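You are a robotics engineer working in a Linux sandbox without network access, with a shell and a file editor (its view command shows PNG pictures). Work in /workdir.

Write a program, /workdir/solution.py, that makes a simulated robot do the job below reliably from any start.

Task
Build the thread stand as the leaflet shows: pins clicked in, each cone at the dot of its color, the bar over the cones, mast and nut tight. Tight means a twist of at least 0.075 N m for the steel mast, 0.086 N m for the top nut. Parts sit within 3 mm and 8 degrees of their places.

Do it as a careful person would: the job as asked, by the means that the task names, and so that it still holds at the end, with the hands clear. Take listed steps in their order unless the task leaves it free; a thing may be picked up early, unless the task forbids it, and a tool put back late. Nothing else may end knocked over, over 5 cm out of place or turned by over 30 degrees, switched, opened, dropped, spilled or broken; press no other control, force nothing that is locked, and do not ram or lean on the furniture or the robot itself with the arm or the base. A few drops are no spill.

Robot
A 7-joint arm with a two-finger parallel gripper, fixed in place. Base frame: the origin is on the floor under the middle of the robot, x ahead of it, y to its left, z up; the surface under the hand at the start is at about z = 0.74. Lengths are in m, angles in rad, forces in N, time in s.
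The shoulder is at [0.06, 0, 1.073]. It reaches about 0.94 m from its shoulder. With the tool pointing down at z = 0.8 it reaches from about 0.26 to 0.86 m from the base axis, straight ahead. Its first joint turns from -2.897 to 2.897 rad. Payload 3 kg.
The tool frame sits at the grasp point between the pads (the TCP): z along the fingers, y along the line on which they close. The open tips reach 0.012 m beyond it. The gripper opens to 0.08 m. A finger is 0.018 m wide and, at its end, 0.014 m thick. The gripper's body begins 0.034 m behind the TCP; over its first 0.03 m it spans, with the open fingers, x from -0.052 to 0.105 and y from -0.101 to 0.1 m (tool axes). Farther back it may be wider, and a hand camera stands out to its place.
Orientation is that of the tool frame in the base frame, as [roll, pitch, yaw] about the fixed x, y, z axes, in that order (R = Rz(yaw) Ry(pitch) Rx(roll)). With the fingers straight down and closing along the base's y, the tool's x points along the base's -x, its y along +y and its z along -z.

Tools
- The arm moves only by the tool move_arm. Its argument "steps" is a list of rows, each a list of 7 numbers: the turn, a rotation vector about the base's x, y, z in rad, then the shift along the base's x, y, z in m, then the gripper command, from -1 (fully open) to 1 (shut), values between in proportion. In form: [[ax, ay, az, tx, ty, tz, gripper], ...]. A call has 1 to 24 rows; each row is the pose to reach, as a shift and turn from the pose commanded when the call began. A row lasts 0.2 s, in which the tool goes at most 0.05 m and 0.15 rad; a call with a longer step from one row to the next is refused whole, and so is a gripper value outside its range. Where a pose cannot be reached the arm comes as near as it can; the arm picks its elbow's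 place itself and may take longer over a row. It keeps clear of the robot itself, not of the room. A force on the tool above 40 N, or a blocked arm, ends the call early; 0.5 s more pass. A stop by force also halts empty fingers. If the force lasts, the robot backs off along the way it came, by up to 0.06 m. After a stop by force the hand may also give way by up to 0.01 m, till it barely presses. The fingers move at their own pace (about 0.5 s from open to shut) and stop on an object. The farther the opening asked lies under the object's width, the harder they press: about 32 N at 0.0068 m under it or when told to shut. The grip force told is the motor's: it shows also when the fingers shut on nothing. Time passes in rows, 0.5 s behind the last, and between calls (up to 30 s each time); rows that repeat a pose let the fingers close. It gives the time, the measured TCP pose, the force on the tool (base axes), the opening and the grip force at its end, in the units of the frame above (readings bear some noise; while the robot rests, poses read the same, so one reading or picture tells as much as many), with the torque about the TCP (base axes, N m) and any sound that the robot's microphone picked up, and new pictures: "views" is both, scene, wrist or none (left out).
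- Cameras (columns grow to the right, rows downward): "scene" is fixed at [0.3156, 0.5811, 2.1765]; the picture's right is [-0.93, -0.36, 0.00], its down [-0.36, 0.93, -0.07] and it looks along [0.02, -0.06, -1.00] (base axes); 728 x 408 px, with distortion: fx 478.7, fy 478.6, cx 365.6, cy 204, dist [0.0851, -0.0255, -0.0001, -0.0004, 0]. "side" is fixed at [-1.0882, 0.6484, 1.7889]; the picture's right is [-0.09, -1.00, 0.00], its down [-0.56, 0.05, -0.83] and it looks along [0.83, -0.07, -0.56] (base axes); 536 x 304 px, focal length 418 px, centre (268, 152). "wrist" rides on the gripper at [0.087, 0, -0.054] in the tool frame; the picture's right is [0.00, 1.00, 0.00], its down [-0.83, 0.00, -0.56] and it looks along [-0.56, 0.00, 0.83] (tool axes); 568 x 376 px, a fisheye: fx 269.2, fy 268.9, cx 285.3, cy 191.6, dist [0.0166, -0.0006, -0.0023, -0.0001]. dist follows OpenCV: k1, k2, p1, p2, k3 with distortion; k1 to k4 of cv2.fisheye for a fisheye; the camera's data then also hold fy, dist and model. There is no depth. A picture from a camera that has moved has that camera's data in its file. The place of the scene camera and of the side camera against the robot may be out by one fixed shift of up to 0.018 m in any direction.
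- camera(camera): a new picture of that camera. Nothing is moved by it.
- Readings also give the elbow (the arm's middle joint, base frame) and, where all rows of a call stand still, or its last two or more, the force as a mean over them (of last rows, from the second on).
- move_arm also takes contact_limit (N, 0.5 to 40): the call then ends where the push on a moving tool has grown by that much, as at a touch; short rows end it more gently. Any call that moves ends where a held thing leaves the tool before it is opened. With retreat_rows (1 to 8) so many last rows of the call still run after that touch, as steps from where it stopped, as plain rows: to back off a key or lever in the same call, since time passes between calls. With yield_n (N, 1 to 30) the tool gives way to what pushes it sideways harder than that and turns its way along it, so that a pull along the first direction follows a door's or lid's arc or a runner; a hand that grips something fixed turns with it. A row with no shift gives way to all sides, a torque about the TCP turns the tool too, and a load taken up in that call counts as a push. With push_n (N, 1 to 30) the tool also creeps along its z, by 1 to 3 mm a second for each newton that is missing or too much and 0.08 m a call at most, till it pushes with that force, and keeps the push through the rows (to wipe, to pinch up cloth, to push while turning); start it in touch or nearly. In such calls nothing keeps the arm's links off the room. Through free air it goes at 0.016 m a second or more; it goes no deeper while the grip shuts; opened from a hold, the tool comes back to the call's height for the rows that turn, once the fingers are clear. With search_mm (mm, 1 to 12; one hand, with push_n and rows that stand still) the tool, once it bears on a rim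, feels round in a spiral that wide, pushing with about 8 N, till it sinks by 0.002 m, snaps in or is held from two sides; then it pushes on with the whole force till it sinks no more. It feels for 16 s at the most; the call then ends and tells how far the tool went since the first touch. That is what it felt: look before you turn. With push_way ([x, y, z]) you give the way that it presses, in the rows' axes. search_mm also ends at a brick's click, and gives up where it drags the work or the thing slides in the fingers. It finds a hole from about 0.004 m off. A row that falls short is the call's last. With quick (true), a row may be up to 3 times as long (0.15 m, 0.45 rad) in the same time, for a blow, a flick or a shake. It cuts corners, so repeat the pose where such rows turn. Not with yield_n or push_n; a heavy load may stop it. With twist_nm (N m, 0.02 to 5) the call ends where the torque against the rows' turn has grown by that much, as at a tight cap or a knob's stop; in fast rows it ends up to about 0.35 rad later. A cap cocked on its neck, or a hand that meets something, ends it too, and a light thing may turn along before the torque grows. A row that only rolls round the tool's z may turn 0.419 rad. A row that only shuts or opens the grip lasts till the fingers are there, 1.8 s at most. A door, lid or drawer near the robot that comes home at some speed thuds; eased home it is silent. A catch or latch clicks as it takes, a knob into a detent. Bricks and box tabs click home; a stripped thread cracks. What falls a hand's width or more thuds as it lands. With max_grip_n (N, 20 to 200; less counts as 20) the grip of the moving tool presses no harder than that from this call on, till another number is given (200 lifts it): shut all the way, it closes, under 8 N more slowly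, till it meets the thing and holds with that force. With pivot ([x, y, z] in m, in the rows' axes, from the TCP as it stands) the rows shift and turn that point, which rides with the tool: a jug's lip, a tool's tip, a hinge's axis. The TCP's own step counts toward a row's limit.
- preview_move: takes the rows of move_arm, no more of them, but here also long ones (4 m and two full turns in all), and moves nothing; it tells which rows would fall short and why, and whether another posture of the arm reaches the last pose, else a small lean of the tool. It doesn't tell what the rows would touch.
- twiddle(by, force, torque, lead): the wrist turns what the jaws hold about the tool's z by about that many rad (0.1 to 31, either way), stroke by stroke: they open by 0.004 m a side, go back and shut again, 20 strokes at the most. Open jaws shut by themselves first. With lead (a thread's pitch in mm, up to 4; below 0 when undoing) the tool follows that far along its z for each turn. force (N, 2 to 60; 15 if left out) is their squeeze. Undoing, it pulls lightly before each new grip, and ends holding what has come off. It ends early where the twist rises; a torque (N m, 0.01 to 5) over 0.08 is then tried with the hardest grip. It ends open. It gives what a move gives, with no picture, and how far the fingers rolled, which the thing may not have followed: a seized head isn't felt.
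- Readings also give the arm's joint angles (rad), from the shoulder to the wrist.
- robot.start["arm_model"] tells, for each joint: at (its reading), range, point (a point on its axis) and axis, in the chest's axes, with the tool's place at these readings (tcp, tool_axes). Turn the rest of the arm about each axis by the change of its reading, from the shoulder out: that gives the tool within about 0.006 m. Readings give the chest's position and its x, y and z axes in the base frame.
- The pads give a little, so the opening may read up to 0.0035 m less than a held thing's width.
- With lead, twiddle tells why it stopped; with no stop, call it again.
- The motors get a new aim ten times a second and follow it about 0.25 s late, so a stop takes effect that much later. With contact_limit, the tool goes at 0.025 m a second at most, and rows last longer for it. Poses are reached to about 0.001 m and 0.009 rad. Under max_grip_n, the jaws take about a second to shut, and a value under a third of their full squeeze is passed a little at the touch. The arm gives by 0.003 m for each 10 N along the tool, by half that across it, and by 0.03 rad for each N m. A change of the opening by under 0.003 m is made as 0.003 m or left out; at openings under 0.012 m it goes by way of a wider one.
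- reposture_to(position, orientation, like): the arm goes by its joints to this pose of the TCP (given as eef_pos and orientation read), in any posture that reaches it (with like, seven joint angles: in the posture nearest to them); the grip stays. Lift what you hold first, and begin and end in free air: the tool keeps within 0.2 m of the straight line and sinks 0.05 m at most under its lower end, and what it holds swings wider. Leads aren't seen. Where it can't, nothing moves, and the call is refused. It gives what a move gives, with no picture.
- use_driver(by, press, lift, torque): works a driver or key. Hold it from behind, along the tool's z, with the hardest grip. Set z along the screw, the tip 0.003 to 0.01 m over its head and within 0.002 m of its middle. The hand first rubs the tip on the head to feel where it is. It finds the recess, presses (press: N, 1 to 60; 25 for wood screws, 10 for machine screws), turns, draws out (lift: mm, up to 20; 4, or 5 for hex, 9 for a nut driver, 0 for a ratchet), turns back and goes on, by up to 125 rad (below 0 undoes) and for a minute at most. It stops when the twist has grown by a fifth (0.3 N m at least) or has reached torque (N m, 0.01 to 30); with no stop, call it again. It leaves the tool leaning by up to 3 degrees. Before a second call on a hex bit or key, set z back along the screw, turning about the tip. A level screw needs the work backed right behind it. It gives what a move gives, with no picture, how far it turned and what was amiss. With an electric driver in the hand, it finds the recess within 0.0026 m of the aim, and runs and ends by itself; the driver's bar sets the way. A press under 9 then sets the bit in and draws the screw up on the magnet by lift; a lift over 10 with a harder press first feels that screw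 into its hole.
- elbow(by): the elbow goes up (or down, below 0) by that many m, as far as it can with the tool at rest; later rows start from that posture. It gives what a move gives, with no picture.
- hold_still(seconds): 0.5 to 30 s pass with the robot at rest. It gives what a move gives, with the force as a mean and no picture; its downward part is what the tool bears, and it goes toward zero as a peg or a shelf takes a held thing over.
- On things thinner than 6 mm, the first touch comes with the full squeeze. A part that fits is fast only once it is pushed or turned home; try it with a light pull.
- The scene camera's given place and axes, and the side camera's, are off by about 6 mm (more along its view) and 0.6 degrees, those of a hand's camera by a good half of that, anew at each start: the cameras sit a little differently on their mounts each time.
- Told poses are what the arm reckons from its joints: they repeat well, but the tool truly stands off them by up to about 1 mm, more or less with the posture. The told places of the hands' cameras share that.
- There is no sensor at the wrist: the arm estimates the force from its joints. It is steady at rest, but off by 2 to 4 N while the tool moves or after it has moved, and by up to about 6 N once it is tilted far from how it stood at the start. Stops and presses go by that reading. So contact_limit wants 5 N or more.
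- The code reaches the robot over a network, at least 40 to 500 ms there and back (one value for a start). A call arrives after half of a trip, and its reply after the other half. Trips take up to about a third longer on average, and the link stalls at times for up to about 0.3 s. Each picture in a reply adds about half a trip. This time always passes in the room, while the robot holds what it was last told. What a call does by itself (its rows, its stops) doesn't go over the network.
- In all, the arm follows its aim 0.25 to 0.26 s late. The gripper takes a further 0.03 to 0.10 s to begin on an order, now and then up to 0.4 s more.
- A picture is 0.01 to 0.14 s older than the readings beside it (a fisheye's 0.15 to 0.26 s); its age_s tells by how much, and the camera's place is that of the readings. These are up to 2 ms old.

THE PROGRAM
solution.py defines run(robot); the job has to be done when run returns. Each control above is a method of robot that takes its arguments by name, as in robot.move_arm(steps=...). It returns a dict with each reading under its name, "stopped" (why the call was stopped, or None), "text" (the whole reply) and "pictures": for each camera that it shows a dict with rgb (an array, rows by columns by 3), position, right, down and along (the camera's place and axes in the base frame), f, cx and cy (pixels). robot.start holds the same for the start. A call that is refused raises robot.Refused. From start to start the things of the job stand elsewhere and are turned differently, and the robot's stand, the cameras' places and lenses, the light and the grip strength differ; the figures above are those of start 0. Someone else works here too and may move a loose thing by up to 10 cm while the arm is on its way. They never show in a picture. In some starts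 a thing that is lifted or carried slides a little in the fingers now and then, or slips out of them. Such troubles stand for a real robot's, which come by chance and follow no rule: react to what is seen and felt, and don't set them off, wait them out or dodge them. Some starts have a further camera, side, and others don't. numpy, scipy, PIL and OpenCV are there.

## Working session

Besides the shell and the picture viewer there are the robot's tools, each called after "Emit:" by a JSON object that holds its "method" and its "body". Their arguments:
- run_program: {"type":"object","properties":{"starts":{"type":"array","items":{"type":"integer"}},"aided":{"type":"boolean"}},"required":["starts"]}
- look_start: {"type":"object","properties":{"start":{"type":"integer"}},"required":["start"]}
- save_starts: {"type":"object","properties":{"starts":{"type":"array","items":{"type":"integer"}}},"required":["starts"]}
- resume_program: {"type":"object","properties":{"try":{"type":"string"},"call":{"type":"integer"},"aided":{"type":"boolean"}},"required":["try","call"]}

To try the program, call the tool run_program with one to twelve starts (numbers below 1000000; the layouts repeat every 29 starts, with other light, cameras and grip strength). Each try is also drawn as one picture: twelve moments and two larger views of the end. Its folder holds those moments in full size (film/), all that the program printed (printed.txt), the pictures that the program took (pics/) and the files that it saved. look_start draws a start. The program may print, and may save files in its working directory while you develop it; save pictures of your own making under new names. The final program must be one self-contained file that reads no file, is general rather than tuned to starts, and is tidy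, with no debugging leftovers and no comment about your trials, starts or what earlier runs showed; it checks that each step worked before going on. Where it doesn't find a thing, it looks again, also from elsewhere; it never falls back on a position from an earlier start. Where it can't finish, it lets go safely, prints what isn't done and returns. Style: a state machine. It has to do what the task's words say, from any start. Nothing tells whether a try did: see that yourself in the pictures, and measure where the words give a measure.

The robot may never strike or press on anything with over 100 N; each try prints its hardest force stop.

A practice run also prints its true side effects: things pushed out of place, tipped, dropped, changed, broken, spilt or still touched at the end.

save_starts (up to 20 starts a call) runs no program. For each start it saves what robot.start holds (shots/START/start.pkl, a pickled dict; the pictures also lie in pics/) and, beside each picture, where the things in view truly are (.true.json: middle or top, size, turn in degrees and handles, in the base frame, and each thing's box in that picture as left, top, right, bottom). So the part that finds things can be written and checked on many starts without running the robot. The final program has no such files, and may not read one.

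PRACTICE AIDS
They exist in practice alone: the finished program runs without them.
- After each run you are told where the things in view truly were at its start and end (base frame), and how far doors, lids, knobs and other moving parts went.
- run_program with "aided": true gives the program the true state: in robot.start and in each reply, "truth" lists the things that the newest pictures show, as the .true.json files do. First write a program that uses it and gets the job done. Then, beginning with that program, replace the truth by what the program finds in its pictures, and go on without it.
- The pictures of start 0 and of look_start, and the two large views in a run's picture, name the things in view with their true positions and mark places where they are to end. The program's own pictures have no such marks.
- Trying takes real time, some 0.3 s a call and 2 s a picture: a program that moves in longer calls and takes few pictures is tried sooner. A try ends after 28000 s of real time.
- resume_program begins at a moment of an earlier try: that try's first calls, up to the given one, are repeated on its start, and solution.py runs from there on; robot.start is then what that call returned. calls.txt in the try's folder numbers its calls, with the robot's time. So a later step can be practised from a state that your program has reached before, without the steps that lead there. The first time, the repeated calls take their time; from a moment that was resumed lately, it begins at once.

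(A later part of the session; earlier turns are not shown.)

```bash
cd /workdir && cat src/d_measure.py src/g_scene.py
```

```text
# ---------------------------------------------------------------- measuring them

BRIGHTNESS, REDNESS, ANY_COLOUR = np.array([1.0, 0, 0]), np.array([0, 0, 1.0]), np.ones(3)


def find_spot(view, xy, z, radius, reach, channels, least=0.3):
    """The middle of a round mark (a hole, a dot, an eyelet) within reach of xy, or None."""
    steps = np.linspace(-reach, reach, 2 * int(np.ceil(4 * reach / radius)) + 1)
    places = np.dstack(np.meshgrid(steps, steps)).reshape(-1, 1, 2) + xy
    inner = view.sample(lift(places + 0.7 * radius * circle(8), z)) * channels
    outer = view.sample(lift(places + 1.45 * radius * circle(8), z)) * channels
    step = inner - outer
    mean = step.mean(1, keepdims=True)
    contrast = np.sort((step * mean).sum(-1) / np.maximum(np.linalg.norm(mean, axis=-1), 1e-6), 1)[:, :3].mean(1)
    contrast = np.nan_to_num(contrast)
    if contrast.max() < least:
        return None
    centre, spokes = places[contrast.argmax(), 0], circle(32)
    radii = radius * np.linspace(1.5, 0.4, 23)
    for _ in range(3):
        profile = view.sample(lift(centre + spokes[:, None] * radii[:, None], z)) * channels
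        if not np.isfinite(profile).all():
            return None
        change = np.linalg.norm(profile - profile[:, :2].mean(1, keepdims=True), axis=-1)
        change /= np.maximum(change.max(1, keepdims=True), 1e-6)
        index = np.maximum((change > 0.5).argmax(1), 1)
        before, after = change[np.arange(32), index - 1], change[np.arange(32), index]
        edge = radii[index - 1] + (radii[1] - radii[0]) * (0.5 - before) / np.maximum(after - before, 1e-3)
        terms, weights = np.c_[spokes, np.ones(32)], np.ones(32)
        for _ in range(5):
            fit = np.linalg.lstsq(terms * weights[:, None], edge * weights, rcond=None)[0]
            error = np.abs(terms @ fit - edge)
            weights = 1 / np.sqrt(1 + (error / (0.1 * radius)) ** 2)
        centre = centre + fit[:2]
    is_round = 0.6 * radius < fit[2] < 1.35 * radius and np.percentile(error, 75) < 0.15 * radius
    return centre if is_round and np.abs(centre - xy).max() < reach + 0.3 * radius else None


def measure_round(view, thing, reach=0.006):
    """Where a pad, holder, cone or nut stands, by its hole or, for the nut, by its outline."""
    if thing.kind == "nut":
        return find_spot(view, thing.xy, thing.foot + HEIGHT["nut"] / 2, RADIUS["nut"], reach, REDNESS, 0.15)
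    hole = {"pad": 0.0058, "holder": 0.0049, "cone": 0.0067}[thing.kind]
    return find_spot(view, thing.xy, thing.top, hole, reach, BRIGHTNESS, 0.2)


def find_round(views, kind):
    """Round parts that stand on the table: those on which views from different places agree."""
    z = TABLE + SIGHT_HEIGHT[kind]
    seen = [(index, xy) for index, view in enumerate(views) for xy in sightings(view, kind)
            if faces(view, lift(xy, z))]
    found = []
    while seen:
        places = np.array([xy for _, xy in seen])
        close = np.linalg.norm(places[:, None] - places, axis=-1) < 0.007
        group = close[close.sum(1).argmax()]
        xy = np.median(places[group], 0)
        voters = {index for (index, _), member in zip(seen, group) if member}
        seen = [item for item in seen if np.linalg.norm(item[1] - xy) > 0.012]
        possible = sum(faces(view, lift(xy + 0.036 * circle(8), z)) for view in views)
        spread = np.ptp([views[index].position for index in voters], axis=0).max()
        if len(voters) >= max(2, 0.4 * possible) and spread > 0.08:
            measured = [measure_round(views[index], Thing(kind, xy)) for index in voters]
            measured = np.array([place for place in measured if place is not None]).reshape(-1, 2)
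            if len(measured) >= 2 and np.sort(np.linalg.norm(measured - np.median(measured, 0), axis=1))[1] < 0.002:
                found.append(Thing(kind, np.median(measured, 0)))
    return found


def fit_rigid(thing, marks):
    """The thing, shifted and turned so that its marks (own place, measured place) agree; or None."""
    while len(marks) >= 3:
        own, measured = (np.array(side) for side in zip(*marks))
        a, b = own - own.mean(0), measured - measured.mean(0)
        yaw = np.arctan2((a[:, 0] * b[:, 1] - a[:, 1] * b[:, 0]).sum(), (a * b).sum())
        fitted = Thing(thing.kind, measured.mean(0) - turn2(yaw) @ own.mean(0), yaw, thing.foot)
        errors = np.linalg.norm(fitted.at(*own.T) - measured, axis=1)
        if errors.max() < 0.0015:
            return fitted if np.ptp(own[:, 0]) > 0.1 else None
        marks = [mark for mark, error in zip(marks, errors) if error < errors.max()]
    return None


def base_marks(view, base, reach, holes=STATIONS):
    """The colour dots and the open holes of the plate that the view shows."""
    wanted = [((x, DOT_OFFSET), 0.007, ANY_COLOUR) for x in STATIONS] + [((x, 0.0), 0.0035, BRIGHTNESS) for x in holes]
    marks = [(own, find_spot(view, base.at(*own), PLATE, radius, reach, channels)) for own, radius, channels in wanted]
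    return [mark for mark in marks if mark[1] is not None]


def bar_marks(view, bar, reach):
    marks = [((x, 0.0), find_spot(view, bar.at(x), bar.top, 0.005, reach, BRIGHTNESS)) for x in STATIONS]
    return [mark for mark in marks if mark[1] is not None]


def orient_base(views, base):
    """The base, turned so that its dots lie on the side where the views show them; or None."""
    options = [Thing("base", base.xy, base.yaw + turn) for turn in (0.0, np.pi)]
    counts = [sum(len(base_marks(view, option, 0.012, ())) for view in views) for option in options]
    return options[int(np.argmax(counts))] if max(counts) >= 3 + 2 * min(counts) else None


def calibrate(views, base, mount):
    """How the camera sits on the hand, and where the base is, from the plate's marks in all views."""
    for reach in (0.014, 0.003):
        marks = [(view, base_marks(view, base, reach)) for view in views]
        marks = [(view, np.array([own for own, _ in found]),
                  view.project(lift([xy for _, xy in found], PLATE))[0]) for view, found in marks if len(found) >= 3]
        if len(marks) < 4:
            return None

        def errors(x):
            plate = Thing("base", x[6:8], x[8])
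            parts = [x[:3] / 0.02, x[3:6] / 0.05]
            for view, own, pixels in marks:
                view.remount(x[:6])
                parts.append((view.project(lift(plate.at(*own.T), PLATE))[0] - pixels).ravel())
            return np.concatenate(parts)

        result = least_squares(errors, np.r_[mount, base.xy, base.yaw], loss="soft_l1", f_scale=0.4, x_scale=0.001)
        mount, base = result.x[:6], Thing("base", result.x[6:8], result.x[8])
        for view in views:
            view.remount(mount)
    return (mount, base) if np.median(np.abs(result.fun)) < 0.6 else None


def rod_evidence(views, places, radius, low, high):
    """How well the two edges of an upright rod at each place show, from 0 to 1, over the views."""
    heights = np.linspace(low, high, 9)[:, None, None]
    offsets = np.array([-radius - 0.0015, -radius + 0.0015, radius - 0.0015, radius + 0.0015])[:, None, None]
    total, weights = 0.0, 1e-6
    for view in views:
        way = places - view.position[:2]
        distance = np.linalg.norm(way, axis=-1)
        across = way[:, ::-1] * [-1, 1] / np.maximum(distance, 1e-6)[:, None]
        colours = view.sample(lift(np.broadcast_to(places + offsets * across, (9, 4, len(places), 2)), heights))
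        steps = np.linalg.norm((colours[:, [0, 3]] - colours[:, [1, 2]]) * [1.0, 2.0, 1.0], axis=-1)
        edges = np.tanh(steps / 0.5)
        shown = np.isfinite(edges).all(1)
        sides = np.where(shown[:, None], edges, 0.0).sum(0) / np.maximum(shown.sum(0), 1)
        weight = shown.mean(0) * ramp(distance / (view.position[2] - low), 0.15, 0.35)
        total, weights = total + weight * np.sqrt(sides[0] * sides[1]), weights + weight
    return total / weights


def find_rod(views, xy, radius, low, high, reach=0.005):
    """An upright rod within reach of xy, from views that see it from different sides, and its evidence."""
    steps = np.arange(-reach, reach + 1e-6, 0.0005)
    places = np.dstack(np.meshgrid(steps, steps)).reshape(-1, 2) + xy
    evidence = rod_evidence(views, places, radius, low, high)
    weights = np.maximum(evidence - 0.85 * evidence.max(), 1e-9)
    weights *= np.linalg.norm(places - places[evidence.argmax()], axis=1) < 0.003
    return weights @ places / weights.sum(), evidence.max()


# A rod's radius, and the heights between which it shows best
ROD_IN_RACK = {"pin": (RADIUS["pin"], RACK + 0.008, RACK + 0.052),
               "mast": (RADIUS["mast"], RACK + 0.075, RACK + 0.165)}


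def find_rods(views, rack, has_mast):
    """The rack, placed more closely by the rods that stand in it, and those rods."""
    cell, half_length, half_width = 0.001, 0.12, 0.035
    along, across = np.meshgrid(np.arange(-half_length, half_length, cell), np.arange(-half_width, half_width, cell))
    places = rack.at(along, across).reshape(-1, 2)
    views = [view for view in views if faces(view, lift(rack.xy, RACK))]
    slots = [("pin", x) for x in RACK_PINS] + [("mast", RACK_MAST)] * has_mast
    maps = {kind: rod_evidence(views, places, *ROD_IN_RACK[kind]).reshape(along.shape) for kind in ROD_IN_RACK}
    shifts, turns = np.arange(-0.016, 0.0161, cell), np.radians(np.arange(-8, 8.1, 0.5))
    dx, dy, turn = np.meshgrid(shifts, shifts, np.r_[turns, turns + np.pi])
    score = -np.hypot(dx, dy)
    for kind, x in slots:
        column = np.round((dx + x * np.cos(turn) + half_length) / cell).astype(int)
        row = np.round((dy + x * np.sin(turn) + half_width) / cell).astype(int)
        score += maps[kind][row, column] ** 2
    best = np.unravel_index(score.argmax(), score.shape)
    rack = Thing("rack", rack.at(dx[best], dy[best]), rack.yaw + turn[best])
    rods = []
    for kind, x in slots:
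        xy, evidence = find_rod(views, rack.at(x), *ROD_IN_RACK[kind], reach=0.003)
        if evidence > 0.4:
            rods.append(Thing(kind, xy, rack.yaw, TABLE + 0.006))
    return rack, rods


def yarn_colour(views, cone):
    samples = []
    for view in views:
        slant = np.linalg.norm(cone.xy - view.position[:2]) / (view.position[2] - cone.top)
        if 0.3 < slant < 1.2:
            samples.extend(view.sample(lift(np.tile(cone.xy, (5, 1)), cone.foot + np.linspace(0.03, 0.06, 5))))
    return middle(np.array(samples)) if samples else np.full(3, np.nan)


def plate_colour(views, base, along, across):
    points = lift(base.at(along, across) + 0.003 * circle(8), PLATE)
    return middle(np.concatenate([view.sample(points) for view in views]))


def colour_gap(yarn, dot):
    """How unlike a cone's yarn and a dot are, by hue; both are given relative to the white plate."""
    if not np.linalg.norm(yarn[1:]) > 0.3:
        return np.pi
    return abs(wrap(np.arctan2(yarn[2], yarn[1]) - np.arctan2(dot[2], dot[1])))


def felt_pixels(view, pad):
    """Which pixels the pad fills for certain, its hole aside."""
    area = np.zeros(view.colours.shape[:2], np.uint8)
    for radius, value in ((RADIUS["pad"] + 0.002, 1), (0.011, 0)):
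        rims = np.concatenate([lift(pad.xy + radius * circle(32), z) for z in (pad.foot, pad.top)])
        cv2.fillConvexPoly(area, cv2.convexHull(view.project(rims)[0].astype(np.int32)), value)
    red = cv2.erode((view.redness() > 0.35).astype(np.uint8), np.ones((5, 5), np.uint8))
    return (area & red) > 0


def find_felt(views, known):
    """A pad that does not lie flat on the table: the reddest disc apart from the known things, or None."""
    best, found = 0.6, None
    for z in np.arange(TABLE + 0.008, RACK + 0.012, 0.006):
        plan = Plan(views, z)
        red = ramp(plan.colours[..., 2], 0.45, 0.7).astype(np.float32)
        for thing in known:
            centre = np.round((thing.xy - plan.corner) / plan.cell).astype(int)
            cv2.circle(red, centre.tolist(), round(RADIUS[thing.kind] / plan.cell), 0.0, -1)
        disc = cv2.getStructuringElement(cv2.MORPH_ELLIPSE, (25, 25)).astype(np.float32)
        _, score, _, (column, row) = cv2.minMaxLoc(cv2.filter2D(red, -1, disc / disc.sum()))
        if score > best:
            best, found = score, Thing("pad", plan.place(column, row), foot=max(z - HEIGHT["pad"], TABLE + 0.004))
    return found

# ---------------------------------------------------------------- what is where

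class Scene:
    """The map of the table, and what the pictures say about it."""

    def __init__(self):
        self.mount = np.zeros(6)    # the camera's calibration
        self.table = self.white = self.dots = None      # colours
        self.base = self.rack = self.leaflet = None
        self.loose = []             # parts that are still to be taken, and the spare cones
        self.fitted = []            # (kind, station) of what is on the base
        self.missed = []            # things that a single view failed to show
        self.outline = None         # of the table top

    def open_places(self, kind):
        return sorted((x for x in PLACES[kind] if (kind, x) not in self.fitted), key=abs)

    @property
    def step(self):
        """The kind of part that the leaflet asks for next."""
        return next((kind for kind in ORDER if self.open_places(kind)), None)

    def seated(self, kind, station):
        return Thing(kind, self.base.at(station), self.base.yaw, HANDLING[kind].seat)

    def things(self, but=None, but_station=None):
        standing = [thing for thing in (self.base, self.rack, self.leaflet, *self.loose) if thing and thing is not but]
        return standing + [self.seated(kind, x) for kind, x in self.fitted if x != but_station]

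    def obstacles(self, but=None, but_station=None):
        return cloud(self.things(but, but_station))

    def candidates(self, kind, station):
        """The loose parts that would do for the station."""
        things = [thing for thing in self.loose if thing.kind == kind]
        if kind != "cone" or not things:
            return things
        best = min(things, key=lambda cone: colour_gap(cone.colour, self.dots[station]))
        return [best] if colour_gap(best.colour, self.dots[station]) < 0.3 else []

    def wanted(self, thing):
        """Whether the loose thing is one of the parts that go on the stand."""
        return any(thing in self.candidates(thing.kind, x) for x in self.open_places(thing.kind))

    def ahead(self, kind):
        """The scene as it will be when the turn of this kind of part comes."""
        earlier, scene = ORDER[:ORDER.index(kind)], copy.copy(self)
        scene.fitted = self.fitted + [(step, x) for step in earlier for x in self.open_places(step)]
        scene.loose = [thing for thing in self.loose if thing.kind not in earlier or not self.wanted(thing)]
        return scene

    # ---- the base

    def landmarks(self):
        """The points by which the base can be told."""
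        holes = [lift(self.base.at(x), PLATE) for x in self.open_places("pin")]
        return holes + [lift(self.base.at(x, DOT_OFFSET), PLATE) for x in STATIONS]

    def marks(self, view, base, reach):
        return base_marks(view, base, reach, self.open_places("pin"))

    def track_base(self, view):
        """Brings the base's place up to date from the marks in the view. False if they aren't there."""
        marks = self.marks(view, self.base, 0.006)
        fitted = fit_rigid(self.base, marks)
        shifts = np.array([xy - self.base.at(*own) for own, xy in marks]).reshape(-1, 2)
        DBG('  base', len(marks), np.r_[(fitted.xy - self.base.xy) * 1e3, np.degrees(wrap(fitted.yaw - self.base.yaw))] if fitted else (shifts * 1e3).round(1).tolist())
        turn = wrap(fitted.yaw - self.base.yaw) if fitted else 0.0
        if abs(turn) > np.radians(1):
            self.base = fitted
        elif fitted or len(marks) >= 2 and np.ptp(shifts, axis=0).max() < 0.0015:
            self.base = replace(self.base, xy=self.base.xy + np.median(shifts, 0), yaw=self.base.yaw + 0.2 * turn)
        else:
            return False
        return True

    def measure_base(self, views, base):
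        for reach in (0.012, 0.004):
            base = base and fit_rigid(base, [mark for view in views for mark in self.marks(view, base, reach)])
        return base

    def find_base(self, views):
        base = find_long(Plan(views, PLATE), "base", least=0.08)
        return base and orient_base(views, base)

    def calibrate(self, views, base):
        calibration = calibrate(views, base, self.mount)
        if not calibration:
            raise Setback("the camera could not be calibrated on the base")
        self.mount, self.base = calibration
        self.white = plate_colour(views, self.base, 0.09, 0.03)
        self.dots = {x: plate_colour(views, self.base, x, DOT_OFFSET) - self.white for x in STATIONS}

    # ---- the other things

    def map(self, views):
        """Finds everything on the table anew."""
        base = self.measure_base(views, self.base) or self.measure_base(views, self.find_base(views))
        if not base:
            raise Setback("the base is not to be seen")
        self.base = base
        top = Plan(views, TABLE)
        self.outline = table_outline(top)
        self.leaflet = find_long(top, "leaflet", [base]) or self.leaflet
        rack = find_long(Plan(views, TABLE + HEIGHT["rack"] / 2), "rack")
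        if rack and not (self.rack and np.abs(self.rack.own(rack.at(np.array([-0.1, 0.1])))[:, 1]).max() < 0.008
                         and np.linalg.norm(rack.xy - self.rack.xy) < 0.01):
            self.rack = rack
        bar = find_long(Plan(views, TABLE + HEIGHT["bar"]), "bar", [base]) if self.open_places("bar") else None
        self.loose = [bar] if bar else []
        if self.rack and self.open_places("pin"):
            self.rack, rods = find_rods(views, self.rack, bool(self.open_places("mast")))
            self.loose += rods
        large = [thing for thing in (base, self.rack, self.leaflet, bar) if thing]
        for kind in ("cone", "pad", "holder", "nut"):
            margin = RADIUS[kind] + (0.002 if kind == "pad" else -0.006)
            for thing in find_round(views, kind):
                crowded = any(np.linalg.norm(thing.xy - other.xy) < RADIUS[other.kind] + 0.008
                              for other in self.loose if other.kind in SIGHT_HEIGHT)
                if not crowded and not any(other.covers(thing.xy, margin) for other in large):
                    self.loose.append(thing)
        for thing in self.loose:
            if thing.kind == "cone":
                thing.colour = yarn_colour(views, thing) - self.white
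        self.account_for_fallen(views)

    def account_for_fallen(self, views):
        """A part that fell may have slid down a pin; a pad may also lie askew on something."""
        kind = self.step
        if kind not in ("pad", "holder", "cone"):
            return
        for x in self.open_places(kind):
            missing = len(self.candidates(kind, x)) < (1 if kind == "cone" else len(self.open_places(kind)))
            if missing and sum(self.sits(view, kind, x) for view in views) >= 2:
                self.fitted.append((kind, x))
        if len(self.candidates("pad", None)) < len(self.open_places("pad")):
            pad = find_felt(views, [thing for thing in self.things() if thing.kind in ("pad", "cone", "nut")])
            self.loose += [pad] if pad else []

    def sits(self, view, kind, station):
        """Whether the view shows a part of this kind in its place on the base."""
        part = self.seated(kind, station)
        if kind in ROD_IN_RACK:
            evidence = rod_evidence([view], part.xy[None], RADIUS[kind], PLATE + 0.015, part.top - 0.025)[0]
            DBG('  rod stands', evidence)
            return evidence > 0.15
        if kind == "bar":
            return self.bar_skew(view) is not None
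        if kind == "pad":
            xy = find_spot(view, part.xy, part.foot + 0.004, RADIUS["pad"], 0.008, REDNESS)
        elif kind == "holder":
            toward = unit(view.position[:2] - part.xy)
            arc = np.array([turn2(angle) @ toward for angle in (-0.7, 0.0, 0.7)])
            felt, cover = view.sample(lift(part.xy + np.multiply.outer([0.023, 0.011], arc), part.foot))[..., 2]
            if np.isfinite(felt).all(): DBG('  holder', felt, cover)
            return bool(np.median(felt) > 0.35 and np.all(np.abs(cover) < 0.25))
        else:
            xy = measure_round(view, part)
        if xy is not None: DBG('  sits', (xy - part.xy) * 1e3)
        return xy is not None and np.linalg.norm(xy - part.xy) < 0.003

    def bar_skew(self, view):
        """How far the bar on the mast is turned from the row of cones, or None if it doesn't show there."""
        for turn in (0.0, 0.1, -0.1, 0.2, -0.2, 0.3, -0.3):
            bar = Thing("bar", self.base.xy, self.base.yaw + turn, HANDLING["bar"].seat)
            bar = fit_rigid(bar, bar_marks(view, bar, 0.008))
            if bar and np.linalg.norm(bar.xy - self.base.xy) < 0.004:
                return wrap(bar.yaw - self.base.yaw)
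        return None

    def shows(self, view, point, thing):
        return faces(view, point) and in_sight(view.position, point, self.obstacles(but=thing), 0.02)

    def gone(self, view, thing):
        """Whether the view shows that the thing is no longer where the map has it."""
        if thing.kind in SIGHT_HEIGHT:
            return (faces(view, lift(thing.xy + 0.03 * circle(8), thing.top))
                    and self.shows(view, lift(thing.xy, thing.top), thing)
                    and measure_round(view, thing) is None and not sightings(view, thing.kind, thing.xy, 0.008))
        if thing.kind == "bar":
            places = thing.at(np.array([-0.135, -0.09, 0.09, 0.135]))
        elif thing.kind == "rack":
            places = thing.at(0.095 * np.array([1, 1, -1, -1]), 0.018 * np.array([1, -1, -1, 1]))
        else:
            return False
        shown = [point for point in lift(places, thing.top) if self.shows(view, point, thing)]
        return len(shown) >= 2 and (material(thing.kind, view.sample(np.array(shown))) < 0.1).sum() >= 2

    def check(self, view):
        """Raises a setback if something has been moved, unless a survey has already disproved that."""
        for thing in self.things():
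            disproved = any(np.linalg.norm(thing.xy - other.xy) < 0.012 for other in self.missed)
            if thing.foot == TABLE and not disproved and self.gone(view, thing):
                self.missed.append(thing)
                raise Setback(f"a {thing.kind} is no longer where it was")

    def on_table(self, thing):
        corners = thing.at(np.array([-0.14, 0.14])) if thing.kind == "bar" else [thing.xy]
        return all(cv2.pointPolygonTest(self.outline, xy.tolist(), True) > 0.045 for xy in corners)

    def free_spots(self, thing):
        """The round thing as it would stand at each place with room round it, the nearest first."""
        steps, others = np.arange(-0.5, 0.5, 0.03), self.obstacles(but=thing)
        shifts = sorted(np.dstack(np.meshgrid(steps, steps)).reshape(-1, 2), key=np.linalg.norm)
        moved = [replace(thing, xy=thing.xy + shift) for shift in shifts]
        return [spot for spot in moved if self.on_table(spot) and room(spot, others) > 0.022]

    def slides(self, thing, longest):
        """The thing as it would stand after each straight slide that meets nothing, the shortest first."""
        others = self.obstacles(but=thing)
        walls = others[others[:, 2] > (TABLE if thing.foot == TABLE else thing.top + 0.004)]
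        needed = min(0.003, room(thing, walls) - 0.0005)
        ways = list(circle(16))
        for length in np.arange(0.01, longest + 0.005, 0.01):
            ways = [way for way in ways if room(replace(thing, xy=thing.xy + length * way), walls) > needed]
            moved = [replace(thing, xy=thing.xy + length * way, foot=TABLE) for way in ways]
            if round(100 * length) % 3 == 0:
                yield from (spot for spot in moved if self.on_table(spot) and room(spot, others) > 0.003)
```

```bash
cd /workdir && cat src/e_plan.py src/f_arm.py
```

```text
# ---------------------------------------------------------------- keeping clear

def slab(thing, length, width, z):
    along, across = np.meshgrid(*[np.linspace(-side / 2, side / 2, int(side / 0.009) + 2) for side in (length, width)])
    return lift(thing.at(along, across).reshape(-1, 2), z)


def balls(thing):
    """The thing as balls (x, y, z, radius), for the planner to keep clear of."""
    def column(low, high, radius, step):
        heights = np.arange(low, high + 1e-6, step)
        return np.c_[np.tile(thing.xy, (len(heights), 1)), heights, np.broadcast_to(radius, len(heights))]

    def rim(radius, z):
        return np.c_[lift(thing.xy + (radius - 0.002) * circle(16), z - 0.002), np.full(16, 0.002)]

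    kind = thing.kind
    if kind == "leaflet":
        length, height = LEAFLET_SIZE
        along, up = np.meshgrid(np.linspace(-length / 2, length / 2, 22), np.linspace(0, height, 16))
        back, z = up * np.sin(LEAFLET_LEAN), TABLE + up * np.cos(LEAFLET_LEAN)
        face = lift(thing.at(along, back + 0.004), z).reshape(-1, 3)
        prop = lift(thing.at(along, 2 * back.max() - back), z)[::2, ::3].reshape(-1, 3)
        return np.c_[np.r_[face, prop], np.full(len(face) + len(prop), 0.013)]
    if kind in SIZE:
        points = slab(thing, *SIZE[kind], thing.top - 0.001)
        return np.c_[points, np.full(len(points), 0.001)]
    if kind in ("pin", "mast"):
        return column(thing.top - 0.004 * int(HEIGHT[kind] / 0.004), thing.top - 0.004, RADIUS[kind], 0.004)
    if kind == "cone":
        body = column(thing.foot + 0.015, thing.foot + 0.085, np.linspace(0.026, 0.0205, 8), 0.01)
        return np.r_[body, rim(0.0185, thing.top - 0.010), rim(0.011, thing.top)]
    middle_ball = column(thing.top - 0.002, thing.top - 0.002, 0.002, 1.0)
    if kind == "holder":
        return np.r_[middle_ball, rim(0.011, thing.top), rim(0.0145, thing.foot + 0.014)]
    return np.r_[middle_ball, rim(RADIUS[kind], thing.top), rim(RADIUS[kind] / 2, thing.top)]


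def cloud(things):
    return np.concatenate([np.zeros((0, 4))] + [balls(thing) for thing in things])


def room(thing, obstacles):
    """The least gap between a round part or the bar and the obstacles, seen from above."""
    own = np.abs(thing.own(obstacles[:, :2]))
    if thing.kind == "bar":
        gaps = np.linalg.norm(np.maximum(own - np.array(SIZE["bar"]) / 2, 0), axis=1)
    else:
        gaps = np.linalg.norm(own, axis=1) - RADIUS[thing.kind]
    return (gaps - obstacles[:, 3]).min()


def cylinder_gap(points, start, end, radius):
    axis = unit(end - start)
    offset = points - (start + end) / 2
    along = offset @ axis
    out = np.stack([np.sqrt(np.maximum((offset ** 2).sum(1) - along ** 2, 0)) - radius,
                    np.abs(along) - np.linalg.norm(end - start) / 2])
    return np.linalg.norm(np.maximum(out, 0), axis=0) + np.minimum(out.max(0), 0)


def box_gap(points, boxes):
    out = np.abs(points[:, None] - boxes.mean(2)) - np.ptp(boxes, axis=2) / 2
    return (np.linalg.norm(np.maximum(out, 0), axis=-1) + np.minimum(out.max(-1), 0)).min(1)


def hand_boxes(opening):
    """Palm, the box behind it, the camera with its stalk, and the fingers: ranges in tool axes."""
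    boxes = [[(-0.023, 0.023), (-0.104, 0.104), (-0.070, -0.034)],
             [(-0.031, 0.031), (-0.104, 0.104), (-0.125, -0.070)],
             [(-0.052, -0.023), (-0.021, 0.021), (-0.085, -0.034)],
             [(0.066, 0.106), (-0.021, 0.021), (-0.080, -0.034)],
             [(0.023, 0.080), (-0.012, 0.012), (-0.100, -0.055)]]
    for side in (-1, 1):
        for thickness, span in ((0.014, (-0.006, 0.012)), (0.020, (-0.013, -0.006)), (0.027, (-0.034, -0.013))):
            boxes.append([(-0.010, 0.010), sorted(side * (opening / 2 + np.array([0, thickness]))), span])
    return np.array(boxes)


def fingertip(tilt):
    """The lowest point of the fingers, in the tool's frame."""
    return np.array([0.009 * np.sign(tilt), 0.0, 0.012])


@dataclass(frozen=True)
class Pose:
    position: np.ndarray
    yaw: float
    tilt: float = 0.0

    @property
    def axes(self):
        return pointing(self.yaw, self.tilt)

    def at_height(self, z):
        return replace(self, position=lift(self.position[:2], z))


@dataclass
class Load:
    """A part in the hand: its underside's middle and its axes, both in the tool's frame."""
    kind: str
    foot: np.ndarray
    axes: np.ndarray
    retries: int = 0

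    def gap(self, points):
        own = (points - self.foot) @ self.axes
        if self.kind == "bar":
            half = np.array(SIZE["bar"]) / 2
            return box_gap(own, np.array([[(-half[0], half[0]), (-half[1], half[1]), (0, HEIGHT["bar"])]]))
        return cylinder_gap(own, np.zeros(3), UP * HEIGHT[self.kind], RADIUS[self.kind])


@dataclass
class Posture:
    wrist: np.ndarray
    forearm: np.ndarray     # its axis
    outward: np.ndarray     # from the wrist to the hand's axis
    stretch: float          # from the shoulder to the wrist
    roll: float             # of the last joint


def in_sight(camera, point, obstacles, margin=0.008):
    """Whether nothing stands between the camera and the point."""
    higher = obstacles[obstacles[:, 2] > point[2] + 0.005]
    return bool(np.all(cylinder_gap(higher[:, :3], point, camera, margin) > higher[:, 3]))


def would_see(pose, point, obstacles, load=None):
    """Whether the hand camera would have the point in plain view from the pose."""
    own = (point - pose.position) @ pose.axes
    x, y, z = CAMERA_AXES @ (own - CAMERA_AT)
    camera = pose.position + pose.axes @ CAMERA_AT
    return (abs(x) < 0.75 * z and -0.62 * z < y < 0.15 * z
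            and np.linalg.norm((point - camera)[:2]) < camera[2] - point[2]
            and not (load and load.gap(np.linspace(CAMERA_AT, own, 40)).min() < 0.006)
            and in_sight(camera, point, obstacles))


class Planner:
    """Knows the arm's shape, and finds poses and ways that keep it clear of the things."""

    UPPER_ARM, FOREARM, FOREARM_BEND = 0.3266, 0.3928, 0.212
    WRIST_OFFSET, HAND_LENGTH, FULL_STRETCH = 0.088, 0.207, 0.714
    CARRY_ABOVE = TABLE + HEIGHT["cone"] + 0.015
    TILTS = np.radians([-45, -40, -35, -30, -25, -20, -16, -12, -8, -4, 0, 4, 8, 12, 16, 20, 26])
    YAWS = np.radians(np.arange(0, 360, 10))

    def __init__(self, start):
        model = start["arm_model"]
        self.shoulder = np.array(start["chest position"]) + np.array(model["point"][1]) @ np.array(start["chest axes"])
        self.roll_range = model["range"][6]
        self.daring = 0.0           # how much of its margin the hand gives up, where there is no other way

    def polar(self, xy):
        x, y = xy[:2] - self.shoulder[:2]
        return np.hypot(x, y), np.arctan2(y, x)

    def cartesian(self, radius, azimuth, z):
        return lift(self.shoulder[:2] + radius * heading(azimuth), z)

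    def roll(self, angle):
        """The angle as the last joint would read it."""
        centre = np.mean(self.roll_range)
        return centre + wrap(angle - centre)

    def posture(self, pose):
        """How the arm stands at the pose with its elbow up, or None if that is out of reach."""
        x, y, z = pose.axes.T
        forearm = unit(lift(heading(self.polar(pose.position)[1]), -0.3))
        for _ in range(5):
            outward = unit(forearm - z * (forearm @ z))
            wrist = pose.position - self.HAND_LENGTH * z - self.WRIST_OFFSET * outward
            stretch = np.linalg.norm(wrist - self.shoulder)
            line = (wrist - self.shoulder) / stretch
            cosine = (stretch ** 2 + self.FOREARM ** 2 - self.UPPER_ARM ** 2) / (2 * stretch * self.FOREARM)
            bend = np.arccos(np.clip(cosine, -1, 1)) + self.FOREARM_BEND
            forearm = line * np.cos(bend) - unit(UP - line * line[2]) * np.sin(bend)
        if not 0.24 < stretch < self.FULL_STRETCH or forearm @ z > np.cos(0.35):
            return None
        return Posture(wrist, forearm, outward, stretch, self.roll(np.arctan2(outward @ y, -outward @ x)))

    def suits(self, pose, spare_roll=0.0):
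        """Whether the pose is in reach, with the last joint well inside its range."""
        posture = self.posture(pose)
        return bool(posture) and self.roll_range[0] + 0.3 < posture.roll < self.roll_range[1] - 0.4 - spare_roll

    def clearance(self, pose, obstacles, opening, load=None):
        """The least gap between the robot (with its load) and the obstacles; -1 if out of reach."""
        posture = self.posture(pose)
        if posture is None:
            return -1.0
        wrist, forearm, outward = posture.wrist, posture.forearm, posture.outward
        axes, boxes = pose.axes, hand_boxes(opening)
        tool, left = axes[:, 2], unit(np.cross(forearm, axes[:, 2]))
        lowest = pose.position[2] + boxes[:5].mean(2) @ axes[2] - np.ptp(boxes[:5], axis=2) / 2 @ np.abs(axes[2])
        gaps = [0.05, lowest.min() - TABLE]
        column = np.c_[np.tile(self.shoulder[:2], (8, 1)), np.linspace(TABLE, 1.2, 8), np.full(8, 0.14)]
        near = np.r_[obstacles[np.linalg.norm(obstacles[:, :3] - pose.position, axis=1) < 0.27], column]
        own = (near[:, :3] - pose.position) @ axes
        gaps.append((box_gap(own, boxes) - near[:, 3]).min())
        if load:
            gaps.append((load.gap(own) - near[:, 3]).min())
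        tall = obstacles[obstacles[:, 2] > min(wrist[2], pose.position[2] + 0.12) - 0.11]
        if len(tall):
            lobe = axes @ np.array([-0.04, -0.04, 0.0])
            links = [(pose.position - 0.10 * tool, pose.position - 0.29 * tool, 0.045),
                     (pose.position - 0.10 * tool + lobe, pose.position - 0.14 * tool + lobe, 0.032),
                     (wrist, wrist + self.WRIST_OFFSET * outward, 0.054),
                     (wrist - 0.065 * left, wrist + 0.14 * left, 0.062),
                     (wrist + 0.085 * left, wrist - 0.2 * forearm + 0.04 * left, 0.055),
                     (wrist - 0.08 * forearm, wrist - 0.40 * forearm, 0.070)]
            gaps += [(cylinder_gap(tall[:, :3], *link) - tall[:, 3]).min() for link in links]
        return min(gaps)

    def sweep(self, start, goal):
        """Closely spaced poses from start to goal, on an arc round the robot."""
        def numbers(pose):
            (radius, azimuth), posture = self.polar(pose.position), self.posture(pose)
            roll = posture.roll if posture else self.roll(azimuth - pose.yaw)
            return np.array([radius, azimuth, pose.position[2], roll + wrap(azimuth - pose.yaw - roll), pose.tilt])

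        a, b = numbers(start), numbers(goal)
        change = np.abs(b - a)
        length = np.linalg.norm(change[:3] * [1, max(a[0], b[0]), 1])
        turn = np.hypot(abs((b - a)[1] - (b - a)[3]), change[4])
        count = max(1, int(np.ceil(max(length / 0.015, turn / 0.06))))
        return [Pose(self.cartesian(*row[:3]), row[1] - row[3], row[4]) for row in np.linspace(a, b, count + 1)[1:]]

    def within_reach(self, pose):
        """The pose, drawn in toward the robot (or out from it) as far as is needed to reach it."""
        radius, azimuth = self.polar(pose.position)
        for shift in np.arange(0, 0.3, 0.01) * np.sign(0.5 - radius):
            moved = replace(pose, position=self.cartesian(radius + shift, azimuth, pose.position[2]))
            if self.posture(moved):
                return moved
        return None

    def ceiling(self, pose, z):
        """The pose, raised straight toward z as far as the arm reaches."""
        heights = [*np.arange(pose.position[2], z, 0.01), z]
        return pose.at_height(max([pose.position[2]] + [h for h in heights if self.posture(pose.at_height(h))]))

    def route(self, start, goal, obstacles, opening, load=None):
        """Legs from start to goal: straight up, across at the lowest safe height, straight down."""
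        def climb(pose, z, inside):
            radius, azimuth = self.polar(pose.position)
            return [self.ceiling(pose, z),
                    self.within_reach(replace(pose, position=self.cartesian(min(radius, inside), azimuth, z)))]

        hang = HANDLING[load.kind].hold_at if load else 0.015
        lowest = max(start.position[2], goal.position[2], self.CARRY_ABOVE + hang)
        options = sorted(itertools.product(np.arange(0, 0.3, 0.03), (1.0, 0.62, 0.52, 0.42)),
                         key=lambda option: option[0] + 0.15 * (1 - option[1]))
        for rise, inside in options:
            corners = [*climb(start, lowest + rise, inside), *climb(goal, lowest + rise, inside)[::-1]]
            if any(corner is None for corner in corners):
                continue
            ends = [self.clearance(corner, obstacles, opening, load) for corner in (corners[0], corners[3])]
            legs = [self.sweep(a, b) for a, b in zip([start] + corners, corners + [goal])]
            needed = (min(0.018, ends[0] - 0.002), 0.018, min(0.018, ends[1] - 0.002))
            if all(self.clearance(pose, obstacles, opening, load) > max(least, 0.003)
                   for leg, least in zip(legs[1:4], needed) for pose in leg[::-2]):
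                return legs
        raise Setback("no free way for the arm")

    def viewpoint(self, point, grip, z, slant, aside, obstacles, opening, load=None):
        """A free pose at height z or above, turned like the grip, whose camera faces the point; or None."""
        camera = grip.axes @ CAMERA_AT
        back = (z + camera[2] - point[2]) * np.tan(slant + grip.tilt)
        xy = point[:2] - back * heading(grip.yaw) - camera[:2] + aside * grip.axes[:2, 1]
        for height in np.arange(z, z + 0.2, 0.02):
            pose = self.within_reach(replace(grip, position=lift(xy, height)))
            if pose and self.clearance(pose, obstacles, opening, load) > 0.012:
                return pose
        return None

    def merit(self, pose, obstacles, opening, headroom, spare_roll=0.0):
        """From 0 to 1: how freely the hand stands at the pose and can rise from it."""
        if not self.suits(pose, spare_roll) or not self.posture(pose.at_height(pose.position[2] + headroom)):
            return 0.0
        gap, posture = self.clearance(pose, obstacles, opening) + self.daring, self.posture(pose)
        comfort = 1 - 0.03 * abs(posture.roll + 0.4) - 0.3 * ramp(posture.stretch, 0.68, 0.71)
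        return comfort * np.tanh(gap / 0.012) if gap > 0.002 else 0.0

    def grips(self, point, yaws, obstacles, opening, headroom, spare_roll=0.0, insets=(0.0,)):
        """For each tilt, the best way to stand at the point, or short of it by an inset: (merit, pose)."""
        best = []
        for tilt in self.TILTS:
            z = max(point[2], TABLE + 0.0013 + 0.012 * np.cos(tilt) + 0.009 * abs(np.sin(tilt)))
            options = []
            for inset, yaw in itertools.product(insets, yaws):
                pose = Pose(lift(point[:2] - inset * np.sign(tilt) * heading(yaw), z), yaw, tilt)
                options.append(((1 - 50 * inset) * self.merit(pose, obstacles, opening, headroom, spare_roll), pose))
            best.append(best_of(options))
        return best

    def touches(self, points, obstacles):
        """The best few poses that have the fingertips on one of the points."""
        options = []
        for point, tilt in itertools.product(points, self.TILTS):
            poses = [Pose(point - pointing(yaw, tilt) @ fingertip(tilt), yaw, tilt) for yaw in self.YAWS]
            options.append(best_of((self.merit(pose, obstacles, DRAG_OPENING, 0.03) / (1 + 0.3 * abs(tilt)), pose)
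                                   for pose in poses))
        return ranked(options)[:16]

    def stroke(self, starts, shift, obstacles, opening):
        """The two ends of a free, level stroke by the shift from one of the poses, or None."""
        for start in starts:
            way = [replace(start, position=start.position + lift(share * shift, 0.0)) for share in np.linspace(0, 1, 7)]
            if all(self.merit(pose, obstacles, opening, 0.03) > 0.2 for pose in way):
                return start, way[-1]
        return None

# ---------------------------------------------------------------- moving the arm

class Arm:
    """Moves the tool to absolute poses, by keeping track of the pose last commanded."""

    FELL_SHORT = "the arm fell short"

    def __init__(self, robot):
        self.robot = robot
        self.opening = 0.08
        self.sounds = ""
        self.read(robot.start)
        self.aim_at_reading()

    def read(self, reply):
        self.reply = reply
        self.position = np.array(reply["eef_pos"], float)
        self.axes = Rotation.from_euler("xyz", reply["orientation"]).as_matrix()
        self.width = reply["gripper_width"]
        self.joints = np.array(reply["joint angles"], float)
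        self.sounds += str(reply.get("heard") or "")
        return reply

    def clicked(self):
        return "snap" in self.sounds or "click" in self.sounds

    def aim_at_reading(self):
        self.aim, self.aim_axes = self.position, self.axes

    def astray(self):
        turn = Rotation.from_matrix(self.aim_axes @ self.axes.T).magnitude()
        return "out of reach" in self.reply["text"] or np.linalg.norm(self.aim - self.position) > 0.02 or turn > 0.08

    @property
    def pose(self):
        x, y, _ = self.axes.T
        yaw = np.arctan2(-y[0], y[1])
        return Pose(self.position, yaw, np.arctan2(-x[2], -x[:2] @ heading(yaw)))

    def run(self, frames, step=0.04, views="none", **options):
        """Goes through the frames (position, axes) in rows of at most step. Returns why it stopped early, or None."""
        path = [(self.aim, self.aim_axes)]
        for position, axes in frames:
            start, start_axes = path[-1]
            turn = Rotation.from_matrix(axes @ start_axes.T).as_rotvec()
            count = max(1, int(np.ceil(max(np.linalg.norm(position - start) / step, np.linalg.norm(turn) / 0.14))))
            path += [(start + share * (position - start), Rotation.from_rotvec(share * turn).as_matrix() @ start_axes)
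                     for share in np.arange(1, count + 1) / count]
        for first in range(1, len(path), 21):
            part = path[first:first + 21]
            rows = [[*Rotation.from_matrix(axes @ self.aim_axes.T).as_rotvec(), *(position - self.aim),
                     1 - self.opening / 0.04] for position, axes in part]
            shown = views if first + 21 >= len(path) else "none"
            reply = self.read(self.robot.move_arm(steps=np.array(rows).tolist(), views=shown, **options))
            self.aim, self.aim_axes = part[-1]
            stopped = reply["stopped"] or ("push_n" not in options and self.astray() and self.FELL_SHORT)
            if stopped == self.FELL_SHORT: DBG('   ** short', PIC(), (self.aim - self.position) * 1e3, Rotation.from_matrix(self.aim_axes @ self.axes.T).as_rotvec(), len(rows), reply['text'][:150].replace('\n', ' '))
            if stopped or "push_n" in options:
                self.aim_at_reading()
            if stopped:
                return stopped
        return None

    def line(self, position=None, axes=None, rest=0, **options):
        """Goes straight to a position and turns to the axes, then rests for so many rows."""
        frame = (self.aim if position is None else position, self.aim_axes if axes is None else axes)
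        return self.run([frame] * (1 + rest), **options)

    def shift(self, dz, **options):
        """Goes up or down by dz."""
        return self.line(self.aim + dz * UP, **options)

    def withdraw(self):
        """Lifts the open hand a little, which also lets go of any push that the arm still kept up."""
        self.shift(0.018, step=0.01, rest=2)
        self.aim_at_reading()

    def follow(self, legs, **options):
        """Follows a route's legs, with a short halt at each corner."""
        frames = []
        for leg in legs:
            last = frames[-1] if frames else (self.aim, self.aim_axes)
            if len(leg) > 1 or np.linalg.norm(leg[0].position - last[0]) > 0.002:
                poses = [leg[0], *leg[1:-1:2], leg[-1], leg[-1]]
                frames += [(pose.position, pose.axes) for pose in poses]
        goal = legs[-1][-1]
        return self.run(frames + [(goal.position, goal.axes)] * 2, **options)

    def set_jaws(self, opening, rest=2, **options):
        """Felt gives way in jerks, each of which ends the call, so the order is repeated till it is carried out."""
        self.opening = opening
        for _ in range(4):
            if not self.line(rest=rest, **options):
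                break

    def steer(self, point, target, axes, heights, **options):
        """Lowers a point of the tool (in its frame) over the target, through the heights.

        The joints stick a little, so each step takes up what the readings show is still amiss. The force
        estimate jumps at times, so a stop counts only when it comes again at the same step.
        """
        for index, z in enumerate(heights):
            gain = 1.0 if index == 0 else 0.8
            for _ in range(2):
                turn = Rotation.from_matrix(axes @ self.axes.T).as_rotvec() * (gain if index < 2 else 0.0)
                turned = Rotation.from_rotvec(turn).as_matrix()
                error = lift(target, z) - (self.position + turned @ self.axes @ point)
                stopped = self.line(self.aim + error * [gain, gain, 1.0], turned @ self.aim_axes,
                                    step=0.015, rest=1, **options)
                if not stopped:
                    break
                DBG('   ** steer', index, PIC(), self.reply['ft_force'], stopped[:90])
            if stopped:
                return stopped
        return None

    def turn_about(self, xy, angle, **options):
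        """Swings the tool round the upright line through xy."""
        centre = lift(xy, 0.0)
        turns = Rotation.from_rotvec(np.outer(np.linspace(0, angle, int(abs(angle) / 0.12) + 2)[1:], UP)).as_matrix()
        return self.run([(centre + turn @ (self.aim - centre), turn @ self.aim_axes) for turn in turns], **options)

    def twiddle(self, by, pitch):
        """Screws what the jaws hold. Returns how far the fingers rolled, and whether it came tight."""
        reply = self.read(self.robot.twiddle(by=by, force=15, torque=TIGHT, lead=pitch * np.sign(by)))
        self.aim_at_reading()
        self.opening = self.width
        return abs(reply["fingers rolled"]), "torque asked for" in (reply["stopped"] or "")

    def raise_elbow(self):
        self.read(self.robot.elbow(by=0.3))

    def twisted(self):
        """Whether the upper arm has wound itself far from its plain posture."""
        return abs(self.joints[2]) > 1.05

    def straighten(self, pose):
        """Goes by the joints to a pose that faces away from the robot, in the plain posture."""
        orientation = Rotation.from_matrix(pose.axes).as_euler("xyz")
        try:
            self.read(self.robot.reposture_to(position=pose.position.tolist(), orientation=orientation.tolist(),
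                                              like=[float(pose.yaw), 0.2, 0.0, 1.6, 0.0, 1.3, 0.0]))
        except self.robot.Refused:
            DBG('   ** refused')
            self.raise_elbow()
        self.aim_at_reading()
```

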